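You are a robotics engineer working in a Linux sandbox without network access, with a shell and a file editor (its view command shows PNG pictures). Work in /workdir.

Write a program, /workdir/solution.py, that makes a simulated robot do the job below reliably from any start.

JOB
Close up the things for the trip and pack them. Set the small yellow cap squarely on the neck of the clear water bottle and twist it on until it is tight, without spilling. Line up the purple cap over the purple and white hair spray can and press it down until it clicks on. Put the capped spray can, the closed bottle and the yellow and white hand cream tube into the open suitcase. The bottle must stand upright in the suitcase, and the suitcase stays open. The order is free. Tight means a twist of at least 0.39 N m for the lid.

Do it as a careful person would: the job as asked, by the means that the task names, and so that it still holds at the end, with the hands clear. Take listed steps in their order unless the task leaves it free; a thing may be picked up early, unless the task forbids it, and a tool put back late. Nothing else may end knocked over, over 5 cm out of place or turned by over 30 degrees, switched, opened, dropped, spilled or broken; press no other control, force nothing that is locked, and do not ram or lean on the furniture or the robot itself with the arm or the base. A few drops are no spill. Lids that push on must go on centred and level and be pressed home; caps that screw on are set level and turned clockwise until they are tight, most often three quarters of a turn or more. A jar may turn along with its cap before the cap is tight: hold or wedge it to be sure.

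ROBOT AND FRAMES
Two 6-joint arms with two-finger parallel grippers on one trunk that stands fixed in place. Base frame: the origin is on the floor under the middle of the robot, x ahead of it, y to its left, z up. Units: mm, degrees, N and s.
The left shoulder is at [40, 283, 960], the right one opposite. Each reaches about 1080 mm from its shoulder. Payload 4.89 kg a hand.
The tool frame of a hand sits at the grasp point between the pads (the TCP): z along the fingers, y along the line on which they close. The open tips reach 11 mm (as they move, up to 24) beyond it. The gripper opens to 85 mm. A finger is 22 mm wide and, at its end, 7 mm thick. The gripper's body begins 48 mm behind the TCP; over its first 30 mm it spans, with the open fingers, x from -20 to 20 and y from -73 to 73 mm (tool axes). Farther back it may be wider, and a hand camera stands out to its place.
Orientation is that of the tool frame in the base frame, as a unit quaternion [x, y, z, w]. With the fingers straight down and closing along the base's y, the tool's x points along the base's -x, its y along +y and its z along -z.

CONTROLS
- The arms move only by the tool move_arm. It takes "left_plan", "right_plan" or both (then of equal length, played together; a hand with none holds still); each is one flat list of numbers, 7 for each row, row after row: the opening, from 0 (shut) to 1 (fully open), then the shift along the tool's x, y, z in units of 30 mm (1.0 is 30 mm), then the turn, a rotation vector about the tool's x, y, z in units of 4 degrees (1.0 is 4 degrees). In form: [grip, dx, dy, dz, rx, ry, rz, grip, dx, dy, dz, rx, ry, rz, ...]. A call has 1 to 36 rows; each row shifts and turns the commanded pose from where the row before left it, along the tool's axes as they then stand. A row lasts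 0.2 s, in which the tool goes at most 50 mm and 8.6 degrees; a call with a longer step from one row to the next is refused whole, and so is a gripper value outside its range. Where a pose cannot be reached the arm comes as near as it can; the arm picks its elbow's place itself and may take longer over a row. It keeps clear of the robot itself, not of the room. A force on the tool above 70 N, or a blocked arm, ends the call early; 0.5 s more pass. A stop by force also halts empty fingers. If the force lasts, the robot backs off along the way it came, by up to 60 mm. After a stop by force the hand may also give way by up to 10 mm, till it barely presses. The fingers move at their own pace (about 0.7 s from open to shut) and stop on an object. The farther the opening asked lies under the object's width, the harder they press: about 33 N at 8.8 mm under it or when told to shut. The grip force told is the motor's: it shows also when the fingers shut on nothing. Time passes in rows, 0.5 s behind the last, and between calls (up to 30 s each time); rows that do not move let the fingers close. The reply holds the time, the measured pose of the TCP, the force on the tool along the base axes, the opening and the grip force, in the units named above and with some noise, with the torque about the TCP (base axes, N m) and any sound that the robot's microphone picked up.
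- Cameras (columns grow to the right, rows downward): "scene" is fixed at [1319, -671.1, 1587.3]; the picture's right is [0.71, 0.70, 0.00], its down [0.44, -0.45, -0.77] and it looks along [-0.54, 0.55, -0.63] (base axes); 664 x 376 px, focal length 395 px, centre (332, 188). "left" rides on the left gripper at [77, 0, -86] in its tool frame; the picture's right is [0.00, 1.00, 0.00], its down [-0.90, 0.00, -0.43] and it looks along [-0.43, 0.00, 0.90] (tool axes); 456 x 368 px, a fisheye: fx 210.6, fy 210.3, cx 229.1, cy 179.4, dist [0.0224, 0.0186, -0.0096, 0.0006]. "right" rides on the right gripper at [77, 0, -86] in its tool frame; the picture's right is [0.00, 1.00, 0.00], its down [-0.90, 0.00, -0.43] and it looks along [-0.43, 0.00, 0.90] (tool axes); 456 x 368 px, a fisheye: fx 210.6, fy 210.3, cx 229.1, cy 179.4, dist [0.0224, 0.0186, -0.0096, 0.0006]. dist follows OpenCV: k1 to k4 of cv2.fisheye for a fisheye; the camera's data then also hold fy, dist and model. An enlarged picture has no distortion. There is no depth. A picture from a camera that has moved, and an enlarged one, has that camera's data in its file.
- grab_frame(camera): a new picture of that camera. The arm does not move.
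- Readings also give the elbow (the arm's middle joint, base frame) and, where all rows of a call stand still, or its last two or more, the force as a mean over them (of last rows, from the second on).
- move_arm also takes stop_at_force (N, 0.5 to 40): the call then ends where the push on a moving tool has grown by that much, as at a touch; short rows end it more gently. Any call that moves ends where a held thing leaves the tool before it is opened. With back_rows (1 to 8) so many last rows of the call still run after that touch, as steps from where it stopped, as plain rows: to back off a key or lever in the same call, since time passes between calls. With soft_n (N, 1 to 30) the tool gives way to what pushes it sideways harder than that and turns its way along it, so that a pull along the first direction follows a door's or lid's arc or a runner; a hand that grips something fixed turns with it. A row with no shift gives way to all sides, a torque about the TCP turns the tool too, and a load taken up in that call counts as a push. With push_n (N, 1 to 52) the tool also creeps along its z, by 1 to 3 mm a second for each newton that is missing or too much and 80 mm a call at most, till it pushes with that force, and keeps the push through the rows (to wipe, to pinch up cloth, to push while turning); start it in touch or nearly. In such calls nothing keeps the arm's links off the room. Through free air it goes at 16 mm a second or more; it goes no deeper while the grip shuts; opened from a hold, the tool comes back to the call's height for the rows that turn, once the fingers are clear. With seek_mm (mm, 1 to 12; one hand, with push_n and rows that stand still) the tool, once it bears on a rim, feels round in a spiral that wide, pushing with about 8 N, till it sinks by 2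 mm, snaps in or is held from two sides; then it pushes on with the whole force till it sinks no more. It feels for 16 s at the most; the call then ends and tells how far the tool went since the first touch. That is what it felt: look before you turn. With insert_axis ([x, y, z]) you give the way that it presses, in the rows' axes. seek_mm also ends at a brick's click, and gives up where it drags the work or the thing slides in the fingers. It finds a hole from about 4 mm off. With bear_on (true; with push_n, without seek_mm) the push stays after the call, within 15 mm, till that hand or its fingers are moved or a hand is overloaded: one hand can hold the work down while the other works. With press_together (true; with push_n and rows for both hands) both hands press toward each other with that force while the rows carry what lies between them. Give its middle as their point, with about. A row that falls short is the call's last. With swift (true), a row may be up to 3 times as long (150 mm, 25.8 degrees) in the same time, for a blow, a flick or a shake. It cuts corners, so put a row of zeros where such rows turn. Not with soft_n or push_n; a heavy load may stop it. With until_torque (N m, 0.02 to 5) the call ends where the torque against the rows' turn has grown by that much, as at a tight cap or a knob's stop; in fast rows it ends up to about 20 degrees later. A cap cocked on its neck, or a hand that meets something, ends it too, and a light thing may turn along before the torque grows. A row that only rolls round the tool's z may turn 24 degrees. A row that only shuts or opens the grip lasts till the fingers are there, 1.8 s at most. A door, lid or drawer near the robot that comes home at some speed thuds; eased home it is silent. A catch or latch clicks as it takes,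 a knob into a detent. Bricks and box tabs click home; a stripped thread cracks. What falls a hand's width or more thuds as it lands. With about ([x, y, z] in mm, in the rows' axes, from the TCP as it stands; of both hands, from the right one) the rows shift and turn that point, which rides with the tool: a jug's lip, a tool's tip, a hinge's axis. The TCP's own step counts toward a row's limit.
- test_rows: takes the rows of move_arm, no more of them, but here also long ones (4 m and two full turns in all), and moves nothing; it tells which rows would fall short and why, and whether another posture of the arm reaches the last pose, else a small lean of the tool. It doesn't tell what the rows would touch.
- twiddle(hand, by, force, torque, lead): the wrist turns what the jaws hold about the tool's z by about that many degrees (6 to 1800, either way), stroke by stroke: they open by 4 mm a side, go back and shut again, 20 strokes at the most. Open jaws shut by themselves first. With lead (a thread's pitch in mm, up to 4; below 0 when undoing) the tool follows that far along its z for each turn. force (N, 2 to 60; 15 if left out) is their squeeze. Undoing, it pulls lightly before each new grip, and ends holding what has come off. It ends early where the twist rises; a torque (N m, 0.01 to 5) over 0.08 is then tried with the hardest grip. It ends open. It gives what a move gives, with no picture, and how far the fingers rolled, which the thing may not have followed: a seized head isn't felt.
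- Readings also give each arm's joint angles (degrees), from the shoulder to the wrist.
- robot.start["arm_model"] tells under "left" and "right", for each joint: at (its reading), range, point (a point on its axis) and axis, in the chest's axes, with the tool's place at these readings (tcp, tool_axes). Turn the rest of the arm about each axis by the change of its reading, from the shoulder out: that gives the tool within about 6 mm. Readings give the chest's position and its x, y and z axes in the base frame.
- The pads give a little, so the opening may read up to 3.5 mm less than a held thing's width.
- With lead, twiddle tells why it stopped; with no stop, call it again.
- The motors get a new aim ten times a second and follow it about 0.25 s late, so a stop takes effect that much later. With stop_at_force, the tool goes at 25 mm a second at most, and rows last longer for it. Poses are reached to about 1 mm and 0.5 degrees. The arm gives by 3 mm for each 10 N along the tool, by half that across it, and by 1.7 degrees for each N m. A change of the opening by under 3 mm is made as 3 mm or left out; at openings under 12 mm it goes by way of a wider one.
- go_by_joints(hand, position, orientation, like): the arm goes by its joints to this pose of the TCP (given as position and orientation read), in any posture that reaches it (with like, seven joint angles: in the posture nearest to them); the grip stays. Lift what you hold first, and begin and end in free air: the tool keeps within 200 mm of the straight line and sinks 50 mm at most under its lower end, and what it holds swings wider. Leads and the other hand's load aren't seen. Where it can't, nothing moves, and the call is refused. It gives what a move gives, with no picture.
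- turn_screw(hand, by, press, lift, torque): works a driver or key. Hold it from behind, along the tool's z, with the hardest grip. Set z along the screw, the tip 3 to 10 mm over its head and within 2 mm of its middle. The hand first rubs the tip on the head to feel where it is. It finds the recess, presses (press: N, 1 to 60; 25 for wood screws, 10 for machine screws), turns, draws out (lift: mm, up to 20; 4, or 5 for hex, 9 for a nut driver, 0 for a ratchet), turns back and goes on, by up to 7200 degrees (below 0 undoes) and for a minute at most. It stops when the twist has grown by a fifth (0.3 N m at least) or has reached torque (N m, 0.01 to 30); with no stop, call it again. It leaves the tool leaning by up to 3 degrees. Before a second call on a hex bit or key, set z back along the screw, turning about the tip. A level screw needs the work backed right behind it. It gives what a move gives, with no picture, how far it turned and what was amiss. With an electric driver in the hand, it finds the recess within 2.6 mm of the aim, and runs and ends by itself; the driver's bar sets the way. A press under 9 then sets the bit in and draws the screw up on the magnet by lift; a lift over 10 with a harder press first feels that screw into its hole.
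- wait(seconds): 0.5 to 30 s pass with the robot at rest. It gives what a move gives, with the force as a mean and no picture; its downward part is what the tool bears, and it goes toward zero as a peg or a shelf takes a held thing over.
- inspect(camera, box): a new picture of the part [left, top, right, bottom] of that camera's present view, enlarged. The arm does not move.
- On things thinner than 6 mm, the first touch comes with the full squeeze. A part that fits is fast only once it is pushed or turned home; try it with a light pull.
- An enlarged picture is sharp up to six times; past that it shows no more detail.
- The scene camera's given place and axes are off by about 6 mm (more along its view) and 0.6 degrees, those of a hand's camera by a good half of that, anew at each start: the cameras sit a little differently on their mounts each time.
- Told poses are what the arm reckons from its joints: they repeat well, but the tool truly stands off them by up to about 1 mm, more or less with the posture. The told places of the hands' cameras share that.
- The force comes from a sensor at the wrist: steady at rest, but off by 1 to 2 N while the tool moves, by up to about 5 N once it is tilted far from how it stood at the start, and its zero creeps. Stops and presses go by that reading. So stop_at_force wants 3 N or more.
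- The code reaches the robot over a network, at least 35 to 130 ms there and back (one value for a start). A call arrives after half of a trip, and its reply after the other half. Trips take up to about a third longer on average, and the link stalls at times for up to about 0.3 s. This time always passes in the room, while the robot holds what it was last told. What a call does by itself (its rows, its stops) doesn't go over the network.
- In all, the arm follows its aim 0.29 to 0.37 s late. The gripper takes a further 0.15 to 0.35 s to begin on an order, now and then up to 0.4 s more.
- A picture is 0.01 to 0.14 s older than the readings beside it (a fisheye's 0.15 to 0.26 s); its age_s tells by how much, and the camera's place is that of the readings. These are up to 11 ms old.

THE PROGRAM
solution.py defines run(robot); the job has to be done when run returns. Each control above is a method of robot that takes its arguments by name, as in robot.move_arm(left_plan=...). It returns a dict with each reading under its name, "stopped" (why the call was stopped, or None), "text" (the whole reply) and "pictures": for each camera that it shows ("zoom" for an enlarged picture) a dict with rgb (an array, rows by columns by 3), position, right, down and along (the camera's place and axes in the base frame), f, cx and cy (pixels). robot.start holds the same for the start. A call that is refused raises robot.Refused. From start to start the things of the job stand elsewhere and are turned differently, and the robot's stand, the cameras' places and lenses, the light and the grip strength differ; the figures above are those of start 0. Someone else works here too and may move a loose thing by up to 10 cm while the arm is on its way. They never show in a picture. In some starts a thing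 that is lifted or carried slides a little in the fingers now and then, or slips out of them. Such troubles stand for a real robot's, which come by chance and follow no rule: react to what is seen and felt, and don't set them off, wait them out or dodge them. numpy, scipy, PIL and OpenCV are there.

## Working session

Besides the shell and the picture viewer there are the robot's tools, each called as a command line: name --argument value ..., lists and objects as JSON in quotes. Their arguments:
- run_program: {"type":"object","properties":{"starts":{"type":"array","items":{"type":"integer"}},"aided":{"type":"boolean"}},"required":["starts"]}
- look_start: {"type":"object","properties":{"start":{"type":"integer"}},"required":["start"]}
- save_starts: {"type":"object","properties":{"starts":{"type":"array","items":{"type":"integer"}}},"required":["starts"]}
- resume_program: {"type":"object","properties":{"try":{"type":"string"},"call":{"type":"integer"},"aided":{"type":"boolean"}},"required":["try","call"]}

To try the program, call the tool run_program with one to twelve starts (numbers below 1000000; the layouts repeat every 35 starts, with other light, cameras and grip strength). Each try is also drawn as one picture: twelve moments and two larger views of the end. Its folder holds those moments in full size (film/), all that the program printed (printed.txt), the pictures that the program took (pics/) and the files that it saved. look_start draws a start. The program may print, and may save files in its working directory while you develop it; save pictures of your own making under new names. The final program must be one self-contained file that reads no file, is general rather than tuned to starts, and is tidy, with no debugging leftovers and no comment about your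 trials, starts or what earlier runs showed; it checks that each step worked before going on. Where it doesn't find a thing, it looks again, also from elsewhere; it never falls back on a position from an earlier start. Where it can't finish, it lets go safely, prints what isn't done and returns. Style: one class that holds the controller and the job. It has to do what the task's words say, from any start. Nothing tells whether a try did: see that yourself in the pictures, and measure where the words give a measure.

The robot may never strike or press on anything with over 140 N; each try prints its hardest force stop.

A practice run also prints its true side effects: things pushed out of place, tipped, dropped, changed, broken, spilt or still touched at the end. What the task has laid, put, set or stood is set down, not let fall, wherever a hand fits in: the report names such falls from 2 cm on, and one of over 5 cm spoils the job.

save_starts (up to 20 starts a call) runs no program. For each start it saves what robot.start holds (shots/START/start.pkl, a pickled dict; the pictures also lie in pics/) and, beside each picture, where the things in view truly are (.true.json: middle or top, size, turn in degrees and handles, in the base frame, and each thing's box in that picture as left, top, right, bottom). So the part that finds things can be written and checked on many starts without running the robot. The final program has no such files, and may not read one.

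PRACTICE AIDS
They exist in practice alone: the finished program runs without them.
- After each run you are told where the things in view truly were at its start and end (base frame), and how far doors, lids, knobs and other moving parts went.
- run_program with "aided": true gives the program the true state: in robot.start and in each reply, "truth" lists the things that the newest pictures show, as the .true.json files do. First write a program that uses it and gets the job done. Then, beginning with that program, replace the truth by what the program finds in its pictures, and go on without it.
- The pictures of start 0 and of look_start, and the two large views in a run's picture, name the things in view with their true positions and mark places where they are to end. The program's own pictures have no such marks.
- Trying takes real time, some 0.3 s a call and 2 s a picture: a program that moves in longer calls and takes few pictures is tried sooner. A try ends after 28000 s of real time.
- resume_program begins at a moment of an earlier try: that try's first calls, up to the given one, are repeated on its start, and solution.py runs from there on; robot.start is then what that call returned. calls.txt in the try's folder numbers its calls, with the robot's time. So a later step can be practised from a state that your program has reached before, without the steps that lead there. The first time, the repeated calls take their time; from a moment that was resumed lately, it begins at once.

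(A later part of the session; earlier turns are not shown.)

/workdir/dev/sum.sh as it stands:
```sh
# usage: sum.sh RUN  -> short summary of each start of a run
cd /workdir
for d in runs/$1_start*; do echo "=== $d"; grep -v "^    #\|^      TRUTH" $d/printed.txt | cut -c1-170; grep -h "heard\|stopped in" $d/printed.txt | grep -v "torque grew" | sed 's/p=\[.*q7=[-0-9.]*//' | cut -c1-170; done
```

```bash
cd /workdir; sed -n 1,28p runs/014_start12/printed.txt | sed "s/\['head pan.*\]'\]//" | cut -c1-170; bash dev/sum.sh 014 | grep -v "head pan\|^next\|cap rests\|snap" | uniq | cut -c1-150
```

```text
    #1 2.1 l n=7  p=[490.3, 399.8, 1200.1] F=[-0.7, -1.4, 0.2] Tz=0.13 w=85.1 g=0.0 q7=-46.9 
    #2 4.2 r n=7  p=[490.1, -400.6, 1200.2] F=[-0.2, -0.1, -0.7] Tz=0.01 w=85.1 g=0.0 q7=-46.9 
next: pack the tube
    #6 6.2 r n=1  p=[490.1, -400.5, 1200.1] F=[-0.1, 0.2, -0.5] Tz=-0.01 w=56.4 g=0.0 q7=-46.7 
    #7 11.6 r n=23  p=[622.4, 254.8, 954.2] F=[-1.2, 1.1, 0.7] Tz=-0.11 w=56.1 g=0.0 q7=42.8 
    #9 14.0 r n=8  p=[684.9, 249.4, 902.8] F=[-1.1, 0.8, 1.3] Tz=-0.08 w=56.4 g=0.0 q7=39.6 
    #10 15.5 r n=1  p=[684.8, 249.5, 902.0] F=[-1.0, 1.0, 1.1] Tz=-0.1 w=16.5 g=30.0 q7=39.4 
    #11 17.6 r n=7  p=[685.7, 249.1, 932.7] F=[-0.9, 1.6, -0.3] Tz=-0.19 w=16.5 g=30.1 q7=38.8 
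      TRUTH tube [694.0, 248.0, 881.0] yaw -4.0 tilt 0
    #13 21.3 r n=32  p=[864.9, 80.7, 1103.2] F=[0.0, -1.4, -2.4] Tz=0.09 w=0.0 g=21.9 q7=-22.1 ['head pan, tilt: [-6.3, 40.6]', 'heard: thud', 'stopped in row 15 (right h
      TRUTH tube [852.0, 70.0, 850.0] yaw -28.0 tilt 1
could not pack the tube: the right arm stopped: stopped in row 15 (right hand): the held thing left the tool; the commanded pose is now the measured one
    #14 22.8 r n=1  p=[865.0, 80.5, 1103.2] F=[0.0, -1.4, -2.5] Tz=0.1 w=56.4 g=0.2 q7=-22.1 
    #15 24.7 r n=6  p=[825.6, 33.8, 1154.3] F=[0.2, -1.2, -2.5] Tz=0.1 w=56.4 g=0.0 q7=-24.1 
    #16 28.3 r n=14  p=[488.7, -399.4, 1200.1] F=[-0.1, 0.1, -0.1] Tz=-0.02 w=56.4 g=0.1 q7=-46.7 
next: press the cap on the can
    #20 29.7 l n=1  p=[490.0, 400.0, 1200.2] F=[-0.6, -1.2, 0.2] Tz=0.11 w=78.5 g=0.1 q7=-46.8 
    #21 36.7 l n=31  p=[659.8, 30.2, 902.6] F=[0.2, 0.4, 0.5] Tz=0.0 w=78.5 g=0.0 q7=166.1 
    #23 39.9 l n=12  p=[660.7, 30.0, 902.9] F=[0.5, 0.1, -0.2] Tz=-0.01 w=78.5 g=0.1 q7=-13.5 
    #25 41.1 l n=2  p=[659.9, 29.7, 867.9] F=[0.1, -0.1, 0.2] Tz=0.02 w=78.5 g=0.0 q7=-13.7 
    #27 42.9 l n=4  p=[660.1, 29.4, 823.0] F=[0.1, 0.1, 0.0] Tz=0.01 w=78.5 g=0.2 q7=-14.0 
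    #28 45.0 l n=1  p=[660.0, 29.4, 823.4] F=[0.2, 0.4, 0.4] Tz=0.01 w=45.5 g=28.4 q7=-14.0 
    #29 47.1 l n=7  p=[659.8, 30.7, 867.3] F=[-0.1, 0.2, -0.3] Tz=-0.02 w=45.5 g=27.7 q7=-13.7 
      TRUTH cap [660.0, 31.0, 845.0] yaw 0.0 tilt 1
    #31 52.4 l n=22  p=[763.7, 330.4, 1032.1] F=[0.1, -0.5, -0.3] Tz=0.01 w=45.5 g=27.9 q7=-99.9 
      TRUTH cap [764.0, 330.0, 1010.0] yaw -60.0 tilt 0
    #34 56.1 l n=14  p=[762.8, 331.2, 1030.6] F=[0.1, -0.1, -0.1] Tz=0.01 w=45.2 g=27.9 q7=79.8 
      TRUTH cap [763.0, 331.0, 1015.0] yaw 118.0 tilt 0
=== runs/014_start10
lid rests at 6.600000000000023
lid tight after 253 degrees, twist 0.56 N m 203.79999999999995
END
    #97 171.6 r n=2 {'push_n': 10, 'seek_mm': 5}  ['the right tool went since the first touch: [-0.2, -2.9, -6.3]', 'stopped in row 2 (right hand): it
=== runs/014_start11
lid rests at -0.10000000000002274
lid tight after 255 degrees, twist 0.56 N m 203.5
END
=== runs/014_start12
could not pack the tube: the right arm stopped: stopped in row 15 (right hand): the held thing left the tool; the commanded pose is now the measured o
lid rests at -0.20000000000004547
lid tight after 254 degrees, twist 0.56 N m 203.5
could not plan the next step: found no way to go on
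not done: pack the tube
END
could not pack the tube: the right arm stopped: stopped in row 15 (right hand): the held thing left the tool; the commanded pose is now the measured o
=== runs/014_start13
lid rests at -1.1000000000000227
lid tight after 255 degrees, twist 0.59 N m 202.29999999999995
END
=== runs/014_start3
lid rests at 0.0
lid tight after 255 degrees, twist 0.58 N m 203.79999999999995
END
=== runs/014_start7
lid rests at 0.0
lid tight after 254 degrees, twist 0.57 N m 203.5
END
=== runs/014_start8
could not pack the can: the right arm stopped: stopped in row 8 (right hand): the held thing left the tool; the commanded pose is now the measured one
lid rests at -0.10000000000002274
lid tight after 253 degrees, twist 0.54 N m 203.39999999999998
END
    #45 69.4 r n=31   ['stopped in row 8 (right hand): the held thing left the tool']
could not pack the can: the right arm stopped: stopped in row 8 (right hand): the held thing left the tool; the commanded pose is now the measured one
=== runs/014_start9
lid rests at 0.0
lid tight after 254 degrees, twist 0.54 N m 203.5
END
```

```bash
cd /workdir && ls && wc -l src/* dev/*
```

```text
__pycache__
dev
pics
runs
shots
solution.py
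src
start0
view
  111 src/a_head.py
  328 src/b_motion.py
  492 src/d_skills.py
   35 dev/aided.py
   68 dev/base.py
    7 dev/build.sh
   27 dev/e1.py
   35 dev/e2.py
   31 dev/e3.py
   19 dev/e4.py
   13 dev/e5.py
   13 dev/e6.py
   52 dev/fake.py
    3 dev/fakeall.sh
   41 dev/kin_test.py
   31 dev/log.py
   12 dev/mont.py
    3 dev/sum.sh
   16 dev/truth.py
   27 dev/util.py
 1364 total
```

```bash
cd /workdir && cat src/a_head.py src/b_motion.py
```

```text
"""Close the water bottle and the spray can, then pack them and the hand cream into the suitcase.

Lengths are in mm, angles in degrees, all in the base frame.  The jaws always close along a level
line, so a pose of a hand is five numbers: x, y, z, heading and tilt.  With tilt 0 the fingers point
straight down; a positive tilt swings their tips toward the heading.
"""
from collections import Counter
from functools import partial
from types import SimpleNamespace as Record

import cv2
import numpy as np
from scipy.sparse.csgraph import dijkstra
from scipy.spatial.transform import Rotation

SIDE = {"left": -1, "right": 1}
UP = np.array([0.0, 0.0, 1.0])
TABLE = 780.0          # height of the table's top
STAND_FRONT = 200.0    # hands and wrists stay ahead of the robot's own stand
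MAST_RADIUS = 25.0     # the mast in the middle of that stand
WRIST_SWING = (8, 146)  # range of the wrist's middle joint that keeps the hand off its own arm
MARGIN = 10.0          # least gap between an arm and anything it is not meant to touch
OPEN = 85.0            # widest opening of the jaws
BACK_OFF = 80.0        # length of the straight way in to a grasp, and out of it
TIGHT = 0.44           # least twist that is taken for tight (N m); the job asks for 0.39

# The suitcase in its own frame: x from the hasps to the hinge, y along the hinge, z above the table.
CASE = Record(inner=np.array([159.0, 244.0]), outer=np.array([165.0, 250.0]), floor=6.0, rim=125.0,
              hinge=168.0, lid_length=340.0, lid_depth=62.0, lid_angle=102.0)

BERTHS = {"bottle": -150.0, "can": 0.0, "tube": 150.0}   # preferred place in it, left of its middle

# Each thing as a stack of cylinders (from, to, radius) along its axis, measured from its foot.
SHAPES = {
    "lid": [(0, 13, 16)],
    "cap": [(0, 43, 24)],
    "bottle": [(0, 140, 32), (140, 165, 28), (165, 190, 21), (190, 217, 16)],
    "can": [(0, 123, 24), (123, 166, 24)],
    "tube": [(0, 70, 22), (70, 140, 26)],
    "wash bag": [(0, 225, 52)],
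    "iron": [(0, 250, 62)],
}
LID_ON_THREAD = 206.5  # height of the lid's lower edge on the bottle where the thread begins
NECK_TOP = 213.0
CAP_SEATED = 122.5     # height of the cap's lower edge on the can once it is home
BUTTON_TOP = 158.0

# Ways to take a thing: height of the pinch on its axis, how far the pinch lies beyond the TCP,
# its width there, and the tilts of the hand while the thing is upright.  The best come first.
GRASPS = {
    "lid": [(7.5, 17, 32, (0,)), (12, 17, 32, (25, -25))],
    "cap": [(30, 13, 48, (0,)), (30, 11, 48, (30, -30, 45))],
    "closed bottle": [(208, 9, 32, (50, 40, 60, -50, 25, 0))],
    "bottle": [(92, 5, 64, (62, 72, 55))],
    "closed can": [(108, 10, 48, (55, 62)), (143, 10, 48, (50, 40, 60, -50, 25, 0))],
    "can": [(98, 10, 48, (55, 65, -55))],
    "tube": [(116, 10, 16, (50, 40, 60, -50, 25, 0))],
}
LYING_GRASPS = {
    "lid": [(6.5, 15, 32, (45, -45))],
    "cap": [(22, 10, 48, (50, -50))],
    "bottle": [(92, 5, 64, (62, -62, 72))],
    "can": [(85, 8, 48, (60, -60, 70))],
    "tube": [(60, 12, 42, (62, -62, 70))],
}


def wrap(angle):
    return (angle + 180.0) % 360.0 - 180.0


def unit(vector):
    return vector / (np.linalg.norm(vector, axis=-1, keepdims=True) + 1e-9)


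def level(heading):
    """Level unit vectors at these headings."""
    angle = np.radians(heading)
    return np.stack([np.cos(angle), np.sin(angle), np.zeros_like(angle)], -1)


def bearing(vector):
    return np.degrees(np.arctan2(vector[..., 1], vector[..., 0]))


def tool_axes(poses):
    """The tool's x, y and z axes at these poses."""
    ahead, tilt = level(poses[..., 3]), np.radians(poses[..., 4:5])
    return (-np.cos(tilt) * ahead - np.sin(tilt) * UP, level(poses[..., 3] + 90.0),
            np.sin(tilt) * ahead - np.cos(tilt) * UP)


def shifted(poses, offset):
    moved = np.array(poses, float)
    moved[..., :3] += offset
    return moved


def backed_off(poses, distance=BACK_OFF):
    return shifted(poses, -distance * tool_axes(poses)[2])


def grid(*ranges):
    return np.stack(np.meshgrid(*ranges, indexing="ij"), -1).reshape(-1, len(ranges))


def tip_reach(width):
    """How far the finger tips reach beyond the TCP at this opening."""
    return np.interp(width, [0, 32, 48, 60, 85], [23.5, 23.2, 21.0, 18.7, 10.5])


class Packer:
    """Controller and job.  A step that goes wrong raises RuntimeError; the job then looks again."""

    def __init__(self, robot):
        self.robot = robot
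        self.reading = robot.start
        self.random = np.random.default_rng(0)
        self.links = {hand: self.measure_links(hand) for hand in SIDE}
        self.pose = {hand: self.measured_pose(hand) for hand in SIDE}
        self.opening = {hand: OPEN for hand in SIDE}
        self.load = {hand: None for hand in SIDE}
        self.camera_shift = {hand: np.zeros(3) for hand in SIDE}
        self.things = {}
        self.case = None
        self.bare_table = np.zeros((0, 3))
        self.closed = set()

    # ------------------------------------------------------------------ the arms and the room

    def measure_links(self, hand):
        model = self.robot.start["arm_model"][hand]
        points, axes = np.array(model["point"]), np.array(model["axis"])

        def apart(first, second):
            return np.linalg.norm(np.cross(points[second] - points[first], axes[second]))

        limits = np.delete(model["range"], 2, axis=0)
        limits[4] = WRIST_SWING
        return Record(base=points[0] + self.robot.start["chest position"], upper=apart(1, 3),
                      fore=apart(3, 4), wrist=apart(5, 6), offset=abs((points[5] - points[0]) @ axes[1]),
                      tool=abs((model["tcp"] - points[5]) @ axes[6]), limits=limits)

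    def measured(self, hand):
        return (np.array(self.reading[hand + "_position"], float),
                Rotation.from_quat(self.reading[hand + "_orientation"]))

    def measured_pose(self, hand):
        position, rotation = self.measured(hand)
        _, y, z = rotation.as_matrix().T
        heading = self.unwound(hand, position, bearing(y) - 90.0)
        return np.array([*position, heading, np.degrees(np.arctan2(z @ level(heading), -z[2]))])

    def facing(self, hand, positions):
        """Heading of the arm's own plane when its wrist is over these places."""
        links = self.links[hand]
        way = positions[..., :3] - links.base
        radius = np.maximum(np.hypot(way[..., 0], way[..., 1]), links.offset)
        return bearing(way) - SIDE[hand] * np.degrees(np.arcsin(links.offset / radius))

    def unwound(self, hand, positions, headings):
        """The same headings, written so that the wrist need not pass its stop between them."""
        facing = self.facing(hand, positions)
        return facing + wrap(headings - facing)

    def hand_balls(self, width):
        """Balls (x, y, z, radius) that fill the hand, in the tool frame; the first four are the pads."""
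        half, tip = width / 2, tip_reach(width)
        finger = [(half + 3, tip - 11, 11), (half + 6, tip - 30, 12), (half + 12, tip - 50, 16),
                  (0.8 * half + 20, tip - 72, 20), (0.8 * half + 18, tip - 92, 20), (20, -70, 22)]
        balls = [(0, side * y, z, radius) for y, z, radius in finger for side in (-1, 1)]
        balls += [(0, 0, z, 42) for z in (-112, -145, -178, -210, -242, -266)]
        return np.array(balls + [(80, 0, -95, 21), (55, 0, -112, 18), (-48, 0, -106, 23)], float)

    def posture(self, hand, poses, width):
        """Inverse kinematics: joint angles, room left to the limits, and balls that fill hand and arm."""
        links, side = self.links[hand], SIDE[hand]
        x, y, z = tool_axes(poses)
        wrist = poses[:, :3] - links.tool * z
        facing = self.facing(hand, wrist)
        ahead, inward = level(facing), side * level(facing + 90.0)
        stub = unit(np.cross(z, side * inward))
        way = wrist - links.wrist * stub - links.base
        out, high = (way * ahead).sum(-1), way[:, 2]
        reach = np.hypot(out, high)
        elbow = np.arccos(np.clip((reach ** 2 - links.upper ** 2 - links.fore ** 2)
                                  / (2 * links.upper * links.fore), -1, 1))
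        shoulder = np.arctan2(out, high) - np.arctan2(links.fore * np.sin(elbow),
                                                      links.upper + links.fore * np.cos(elbow))
        pitch = shoulder + elbow + np.arctan2(stub[:, 2], (stub * ahead).sum(-1))
        swing = np.arccos((z * inward).sum(-1))
        roll = side * np.arctan2((np.cross(x, stub) * z).sum(-1), -(stub * x).sum(-1))
        joints = np.column_stack([side * facing, np.degrees([shoulder, elbow, pitch, swing, roll]).T])
        room = np.minimum(joints - links.limits[:, 0], links.limits[:, 1] - joints).min(1) * 2
        room = np.minimum(room, links.upper + links.fore + 3 - reach)

        knee = links.base + links.upper * (np.sin(shoulder)[:, None] * ahead + np.cos(shoulder)[:, None] * UP)
        end = links.base + out[:, None] * ahead + high[:, None] * UP
        arm = [(end + links.offset * inward + k * stub, 46) for k in (-20, 20, 55)]
        arm += [(end + k * inward, 47) for k in (-20, 25, 75)]
        arm += [(knee + k * (end - knee), 46) for k in np.linspace(0.14, 0.86, 6)]
        arm += [(knee + k * inward, 62) for k in (0, 75, 150)]
        arm += [(links.base + k * (knee - links.base) + 138 * inward, 58) for k in np.linspace(0, 0.85, 6)]
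        balls = self.hand_balls(width)
        centres = np.concatenate([self.carried(poses, balls), np.stack([c for c, _ in arm], 1)], 1)
        return joints, room, centres, np.r_[balls[:, 3], [radius for _, radius in arm]]

    def carried(self, poses, points):
        """Where points of the tool frame are at these poses."""
        return poses[:, None, :3] + points[:, :3] @ np.stack(tool_axes(poses), 1)

    def case_axes(self):
        return np.array([level(self.case.yaw), level(self.case.yaw + 90.0), UP])

    def to_case(self, points):
        return (points - self.case.centre) @ self.case_axes().T

    def in_case(self, thing):
        middle = self.to_case(thing.foot + thing.axis * self.length(thing) / 2)
        return bool((np.abs(middle[:2]) < CASE.inner).all())

    def length(self, thing):
        return SHAPES[thing.name][-1][1]

    def gap_to_case(self, points):
        def box(local, centre, half):
            over = np.abs(local - centre) - half
            return np.linalg.norm(np.maximum(over, 0), axis=-1) + np.minimum(over.max(-1), 0)

        local = self.to_case(points)
        (deep, wide), rim = CASE.outer, CASE.rim / 2
        lean = np.radians(CASE.lid_angle - 90.0)
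        lid_axes = np.array([[np.cos(lean), 0, -np.sin(lean)], [0, 1, 0], [np.sin(lean), 0, np.cos(lean)]])
        lid = np.array([CASE.lid_depth / 2, 0, CASE.lid_length / 2])
        mirrored = np.abs(local)
        return np.min([box(mirrored, (deep - 3, 0, rim), (4, wide, rim)),
                       box(mirrored, (0, wide - 3, rim), (deep, 4, rim)),
                       box(local, (-deep - 28, 160, 95), (30, 20, 14)),
                       box(local, (-deep - 28, -160, 95), (30, 20, 14)),
                       box(local, (-deep - 22, 0, 60), (24, 72, 14)),
                       box((local - (CASE.hinge, 0, CASE.rim)) @ lid_axes.T, lid, lid + (2, wide, 4))], 0)

    def gap_to_thing(self, points, thing):
        way = points - thing.foot
        along = way @ thing.axis
        aside = np.linalg.norm(way - along[..., None] * thing.axis, axis=-1)
        return np.min([np.hypot(np.maximum(aside - radius, 0),
                                np.maximum(np.maximum(low - along, along - high), 0))
                       for low, high, radius in SHAPES[thing.name]], 0)

    def obstacles(self, *but):
        held = [load.name for load in self.load.values() if load]
        return [thing for name, thing in self.things.items() if name not in held and name not in but]

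    def gap_to_room(self, points, *but):
        gaps = [self.gap_to_thing(points, thing) for thing in self.obstacles(*but)]
        if "iron" in self.things:
            gaps.append(self.gap_to_thing(points - 45 * UP, self.things["iron"]))
        if self.case:
            gaps.append(self.gap_to_case(points))
        return np.min(gaps, 0) if gaps else np.full(points.shape[:-1], np.inf)

    def clearance(self, hand, poses, width, load=None, target=None, other=None):
        """Least gap at each pose, to the room, the robot itself and the limits of the joints.

        The pads may touch the thing named by target; other is the other hand's (pose, opening).
        """
        poses = np.atleast_2d(poses)
        _, room, centres, radii = self.posture(hand, poses, width)
        in_hand = len(self.hand_balls(width))
        over_table = centres[..., 2] - TABLE - radii
        gaps = [room, over_table[:, 4:].min(1), over_table[:, :4].min(1) + 40,
                centres[:, :in_hand + 6, 0].min(1) - STAND_FRONT,
                (np.hypot(centres[..., 0], centres[..., 1]) - radii).min(1) - MAST_RADIUS]
        own = np.linalg.norm(centres[:, :in_hand, None] - centres[:, None, in_hand + 6:], axis=-1)
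        gaps.append((own - radii[:in_hand, None] - radii[in_hand + 6:]).min((1, 2)))
        if target in self.things and not load:
            gaps.append((self.gap_to_thing(centres[:, 4:in_hand], self.things[target])
                         - radii[4:in_hand]).min(1) * 3 + MARGIN + 3)
        if load:
            centres = np.concatenate([centres, self.carried(poses, load.balls)], 1)
            radii = np.r_[radii, load.balls[:, 3]]
        gaps.append((self.gap_to_room(centres, target, load and load.name) - radii).min(1))
        mate = self.mate(hand)
        pose, opening = other or (self.pose[mate], self.gape(mate))
        _, _, theirs, their_radii = self.posture(mate, pose[None], opening)
        squares = (centres ** 2).sum(-1)[..., None] + (theirs[0] ** 2).sum(-1) - 2 * centres @ theirs[0].T
        gaps.append((np.sqrt(np.maximum(squares, 0)) - radii[:, None] - their_radii).min((1, 2)) - MARGIN)
        return np.min(gaps, 0)

    def gape(self, hand):
        """How far the jaws stand apart."""
        return self.load[hand].grasp.width if self.load[hand] else self.opening[hand]

    def mate(self, hand):
        return "left" if hand == "right" else "right"

    # ------------------------------------------------------------------ moving

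    def between(self, start, goal):
        change = goal - start
        count = 2 + int(max(np.linalg.norm(change[:3]) / 15, np.abs(change[3:]).max() / 6))
        return np.linspace(start, goal, count)

    def route(self, hand, start, goal, width, load=None, via=()):
        """Corner poses of a free way from start to goal, or None.  Empty hands keep high."""
        nodes = [start, goal, *via]
        for end in (start, goal):
            toward_base = unit((self.links[hand].base - end[:3]) * (1, 1, 0))
            for rise in (40, 90, 140, 200, 270, 350):
                nodes += [shifted(end, rise * UP + back * toward_base) for back in (0, 70, 180)]
        for share in self.random.uniform(0, 1, 70):
            node = shifted(start + share * (goal - start), self.random.uniform((-220, -220, 0), (90, 220, 260)))
            node[3] += self.random.uniform(-30, 30)
            nodes.append(node)
        nodes = np.array(nodes)
        gaps = self.clearance(hand, nodes, width, load)
        if gaps[1] < 0:
            return None
        usable = np.r_[True, True, gaps[2:] >= MARGIN - 2]
        nodes, gaps = nodes[usable], gaps[usable]

        change = nodes[:, None] - nodes
        across = np.hypot(change[..., 0], change[..., 1]) + 1.5 * np.abs(change[..., 3:]).sum(-1)
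        low = np.clip((TABLE + 270 - np.minimum(nodes[:, None, 2], nodes[:, 2])) / 50, 0, 3)
        cost = np.hypot(across * (1 + (0 if load else low)), change[..., 2]) + 25
        tight = np.maximum(30 - gaps, 0)
        cost += 6.0 * (tight[:, None] + tight)
        checked, found = set(), None
        for _ in range(250):
            lengths, following = dijkstra(cost, indices=1, return_predecessors=True)
            if not np.isfinite(lengths[0]):
                break
            path = [0]
            while path[-1] != 1:
                path.append(following[path[-1]])
            for a, b in zip(path, path[1:]):
                if (a, b) not in checked:
                    checked |= {(a, b), (b, a)}
                    poses = self.between(nodes[a], nodes[b])
                    along = self.clearance(hand, poses, width, load)
                    jump = np.abs(np.diff(self.posture(hand, poses, width)[0], axis=0)).max()
                    free = along.min() >= min(MARGIN, gaps[a] - 2, gaps[b] - 2) and jump < 40
                    cost[a, b] = cost[b, a] = cost[a, b] + (3 * np.maximum(30 - along, 0).sum() if free else np.inf)
            length = cost[path[:-1], path[1:]].sum()
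            if length < (found[0] if found else np.inf):
                found = length, nodes[path[1:]]
            if found and found[0] < 1.15 * lengths[0]:
                break
        return found[1] if found else None

    def send(self, hand, rows, **options):
        """Play rows of (shift in mm, turn in degrees); tells why the arm stopped early, if it did."""
        heard = ""
        for first in range(0, len(rows), 36):
            plan = [float(value) for row in rows[first:first + 36]
                    for value in (self.opening[hand] / OPEN, *np.divide(row, (30, 30, 30, 4, 4, 4)))]
            self.reading = self.robot.move_arm(**{hand + "_plan": plan}, **options)
            heard += self.reading["text"]
            if self.reading["stopped"]:
                break
        for moved in (SIDE if self.reading["stopped"] else [hand]):
            self.pose[moved] = self.measured_pose(moved)
        return Record(stopped=self.reading["stopped"], text=heard)

    def rows_through(self, hand, poses):
        position, rotation = self.measured(hand)
        rows = []
        for pose in poses:
            following = Rotation.from_matrix(np.column_stack(tool_axes(pose)))
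            rows.append([*rotation.inv().apply(pose[:3] - position),
                         *(rotation.inv() * following).as_rotvec(degrees=True)])
            position, rotation = pose[:3], following
        return rows

    def move(self, hand, corners, pace=None):
        """Go through these poses in straight lines, easing in and out of each; pace is in mm a row."""
        pace = pace or (26 if self.load[hand] else 44)
        poses, start = [], self.pose[hand]
        for goal in np.atleast_2d(corners):
            change = goal - start
            rolling = abs(start[4]) + abs(goal[4]) < 1 and np.linalg.norm(change[:3]) < 2
            rows = max(np.linalg.norm(change[:3]) / pace, np.hypot(*change[3:]) / (18 if rolling else 7))
            ramp = 4 if self.load[hand] else 2
            count = int(np.ceil(rows + min(ramp - 1, rows)))
            steps = np.minimum(np.minimum(np.arange(count) + 1, count - np.arange(count)), ramp)
            if rolling and abs(change[3]) > 8:
                start, change = np.r_[goal[:3], start[3], goal[4]], change * (0, 0, 0, 1, 0)
                poses.append(start)
            poses += list(start + np.cumsum(steps)[:, None] / steps.sum() * change)
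            start = goal
        stopped = self.send(hand, self.rows_through(hand, poses)).stopped
        if stopped:
            raise RuntimeError(f"the {hand} arm stopped: {stopped}")
        if np.abs(self.pose[hand] - start).max() > 3.5:
            self.send(hand, self.rows_through(hand, np.linspace(self.pose[hand], start, 4)[1:]), stop_at_force=15)
        if np.abs(self.pose[hand] - start).max() > 4:
            raise RuntimeError(f"the {hand} arm fell short")
        self.pose[hand] = np.array(start)

    def travel(self, hand, goal, via=()):
        for _ in range(8):
            corners = self.route(hand, self.pose[hand], goal, self.gape(hand), self.load[hand], via)
            if corners is not None:
                return self.move(hand, corners)
        raise RuntimeError(f"no free way for the {hand} arm")

    def settle(self, hand, goal):
        """Come to a pose within a fraction of a millimetre."""
        self.move(hand, goal, pace=15)
        for _ in range(3):
            if np.linalg.norm(self.measured(hand)[0] - goal[:3]) < 0.45:
                break
            self.move(hand, goal)

    def lower(self, hand, distance, force=4.0, pace=2.0):
        """Go straight down until something bears; tells whether something did."""
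        count = int(np.ceil(distance / pace))
        step = self.measured(hand)[1].inv().apply(-UP * distance / count)
        result = self.send(hand, [[*step, 0, 0, 0]] * count, stop_at_force=force)
        if result.stopped and "as much as was asked" not in result.stopped:
            raise RuntimeError(f"the {hand} arm stopped: {result.stopped}")
        return result

    def set_jaws(self, hand, width):
        """Ask for an opening; tells the opening reached."""
        pose = self.pose[hand]
        self.opening[hand] = float(np.clip(width, 0, OPEN))
        self.send(hand, [[0] * 6])
        self.pose[hand] = pose
        return self.reading[hand + "_gripper_width"]

    def rest_pose(self, hand):
        return np.array([490.0, -SIDE[hand] * 400.0, TABLE + 420, SIDE[hand] * 22.0, 28.0])

    def rest(self, hand):
        if np.abs(self.pose[hand] - self.rest_pose(hand)).max() > 5:
            self.travel(hand, self.rest_pose(hand))
```

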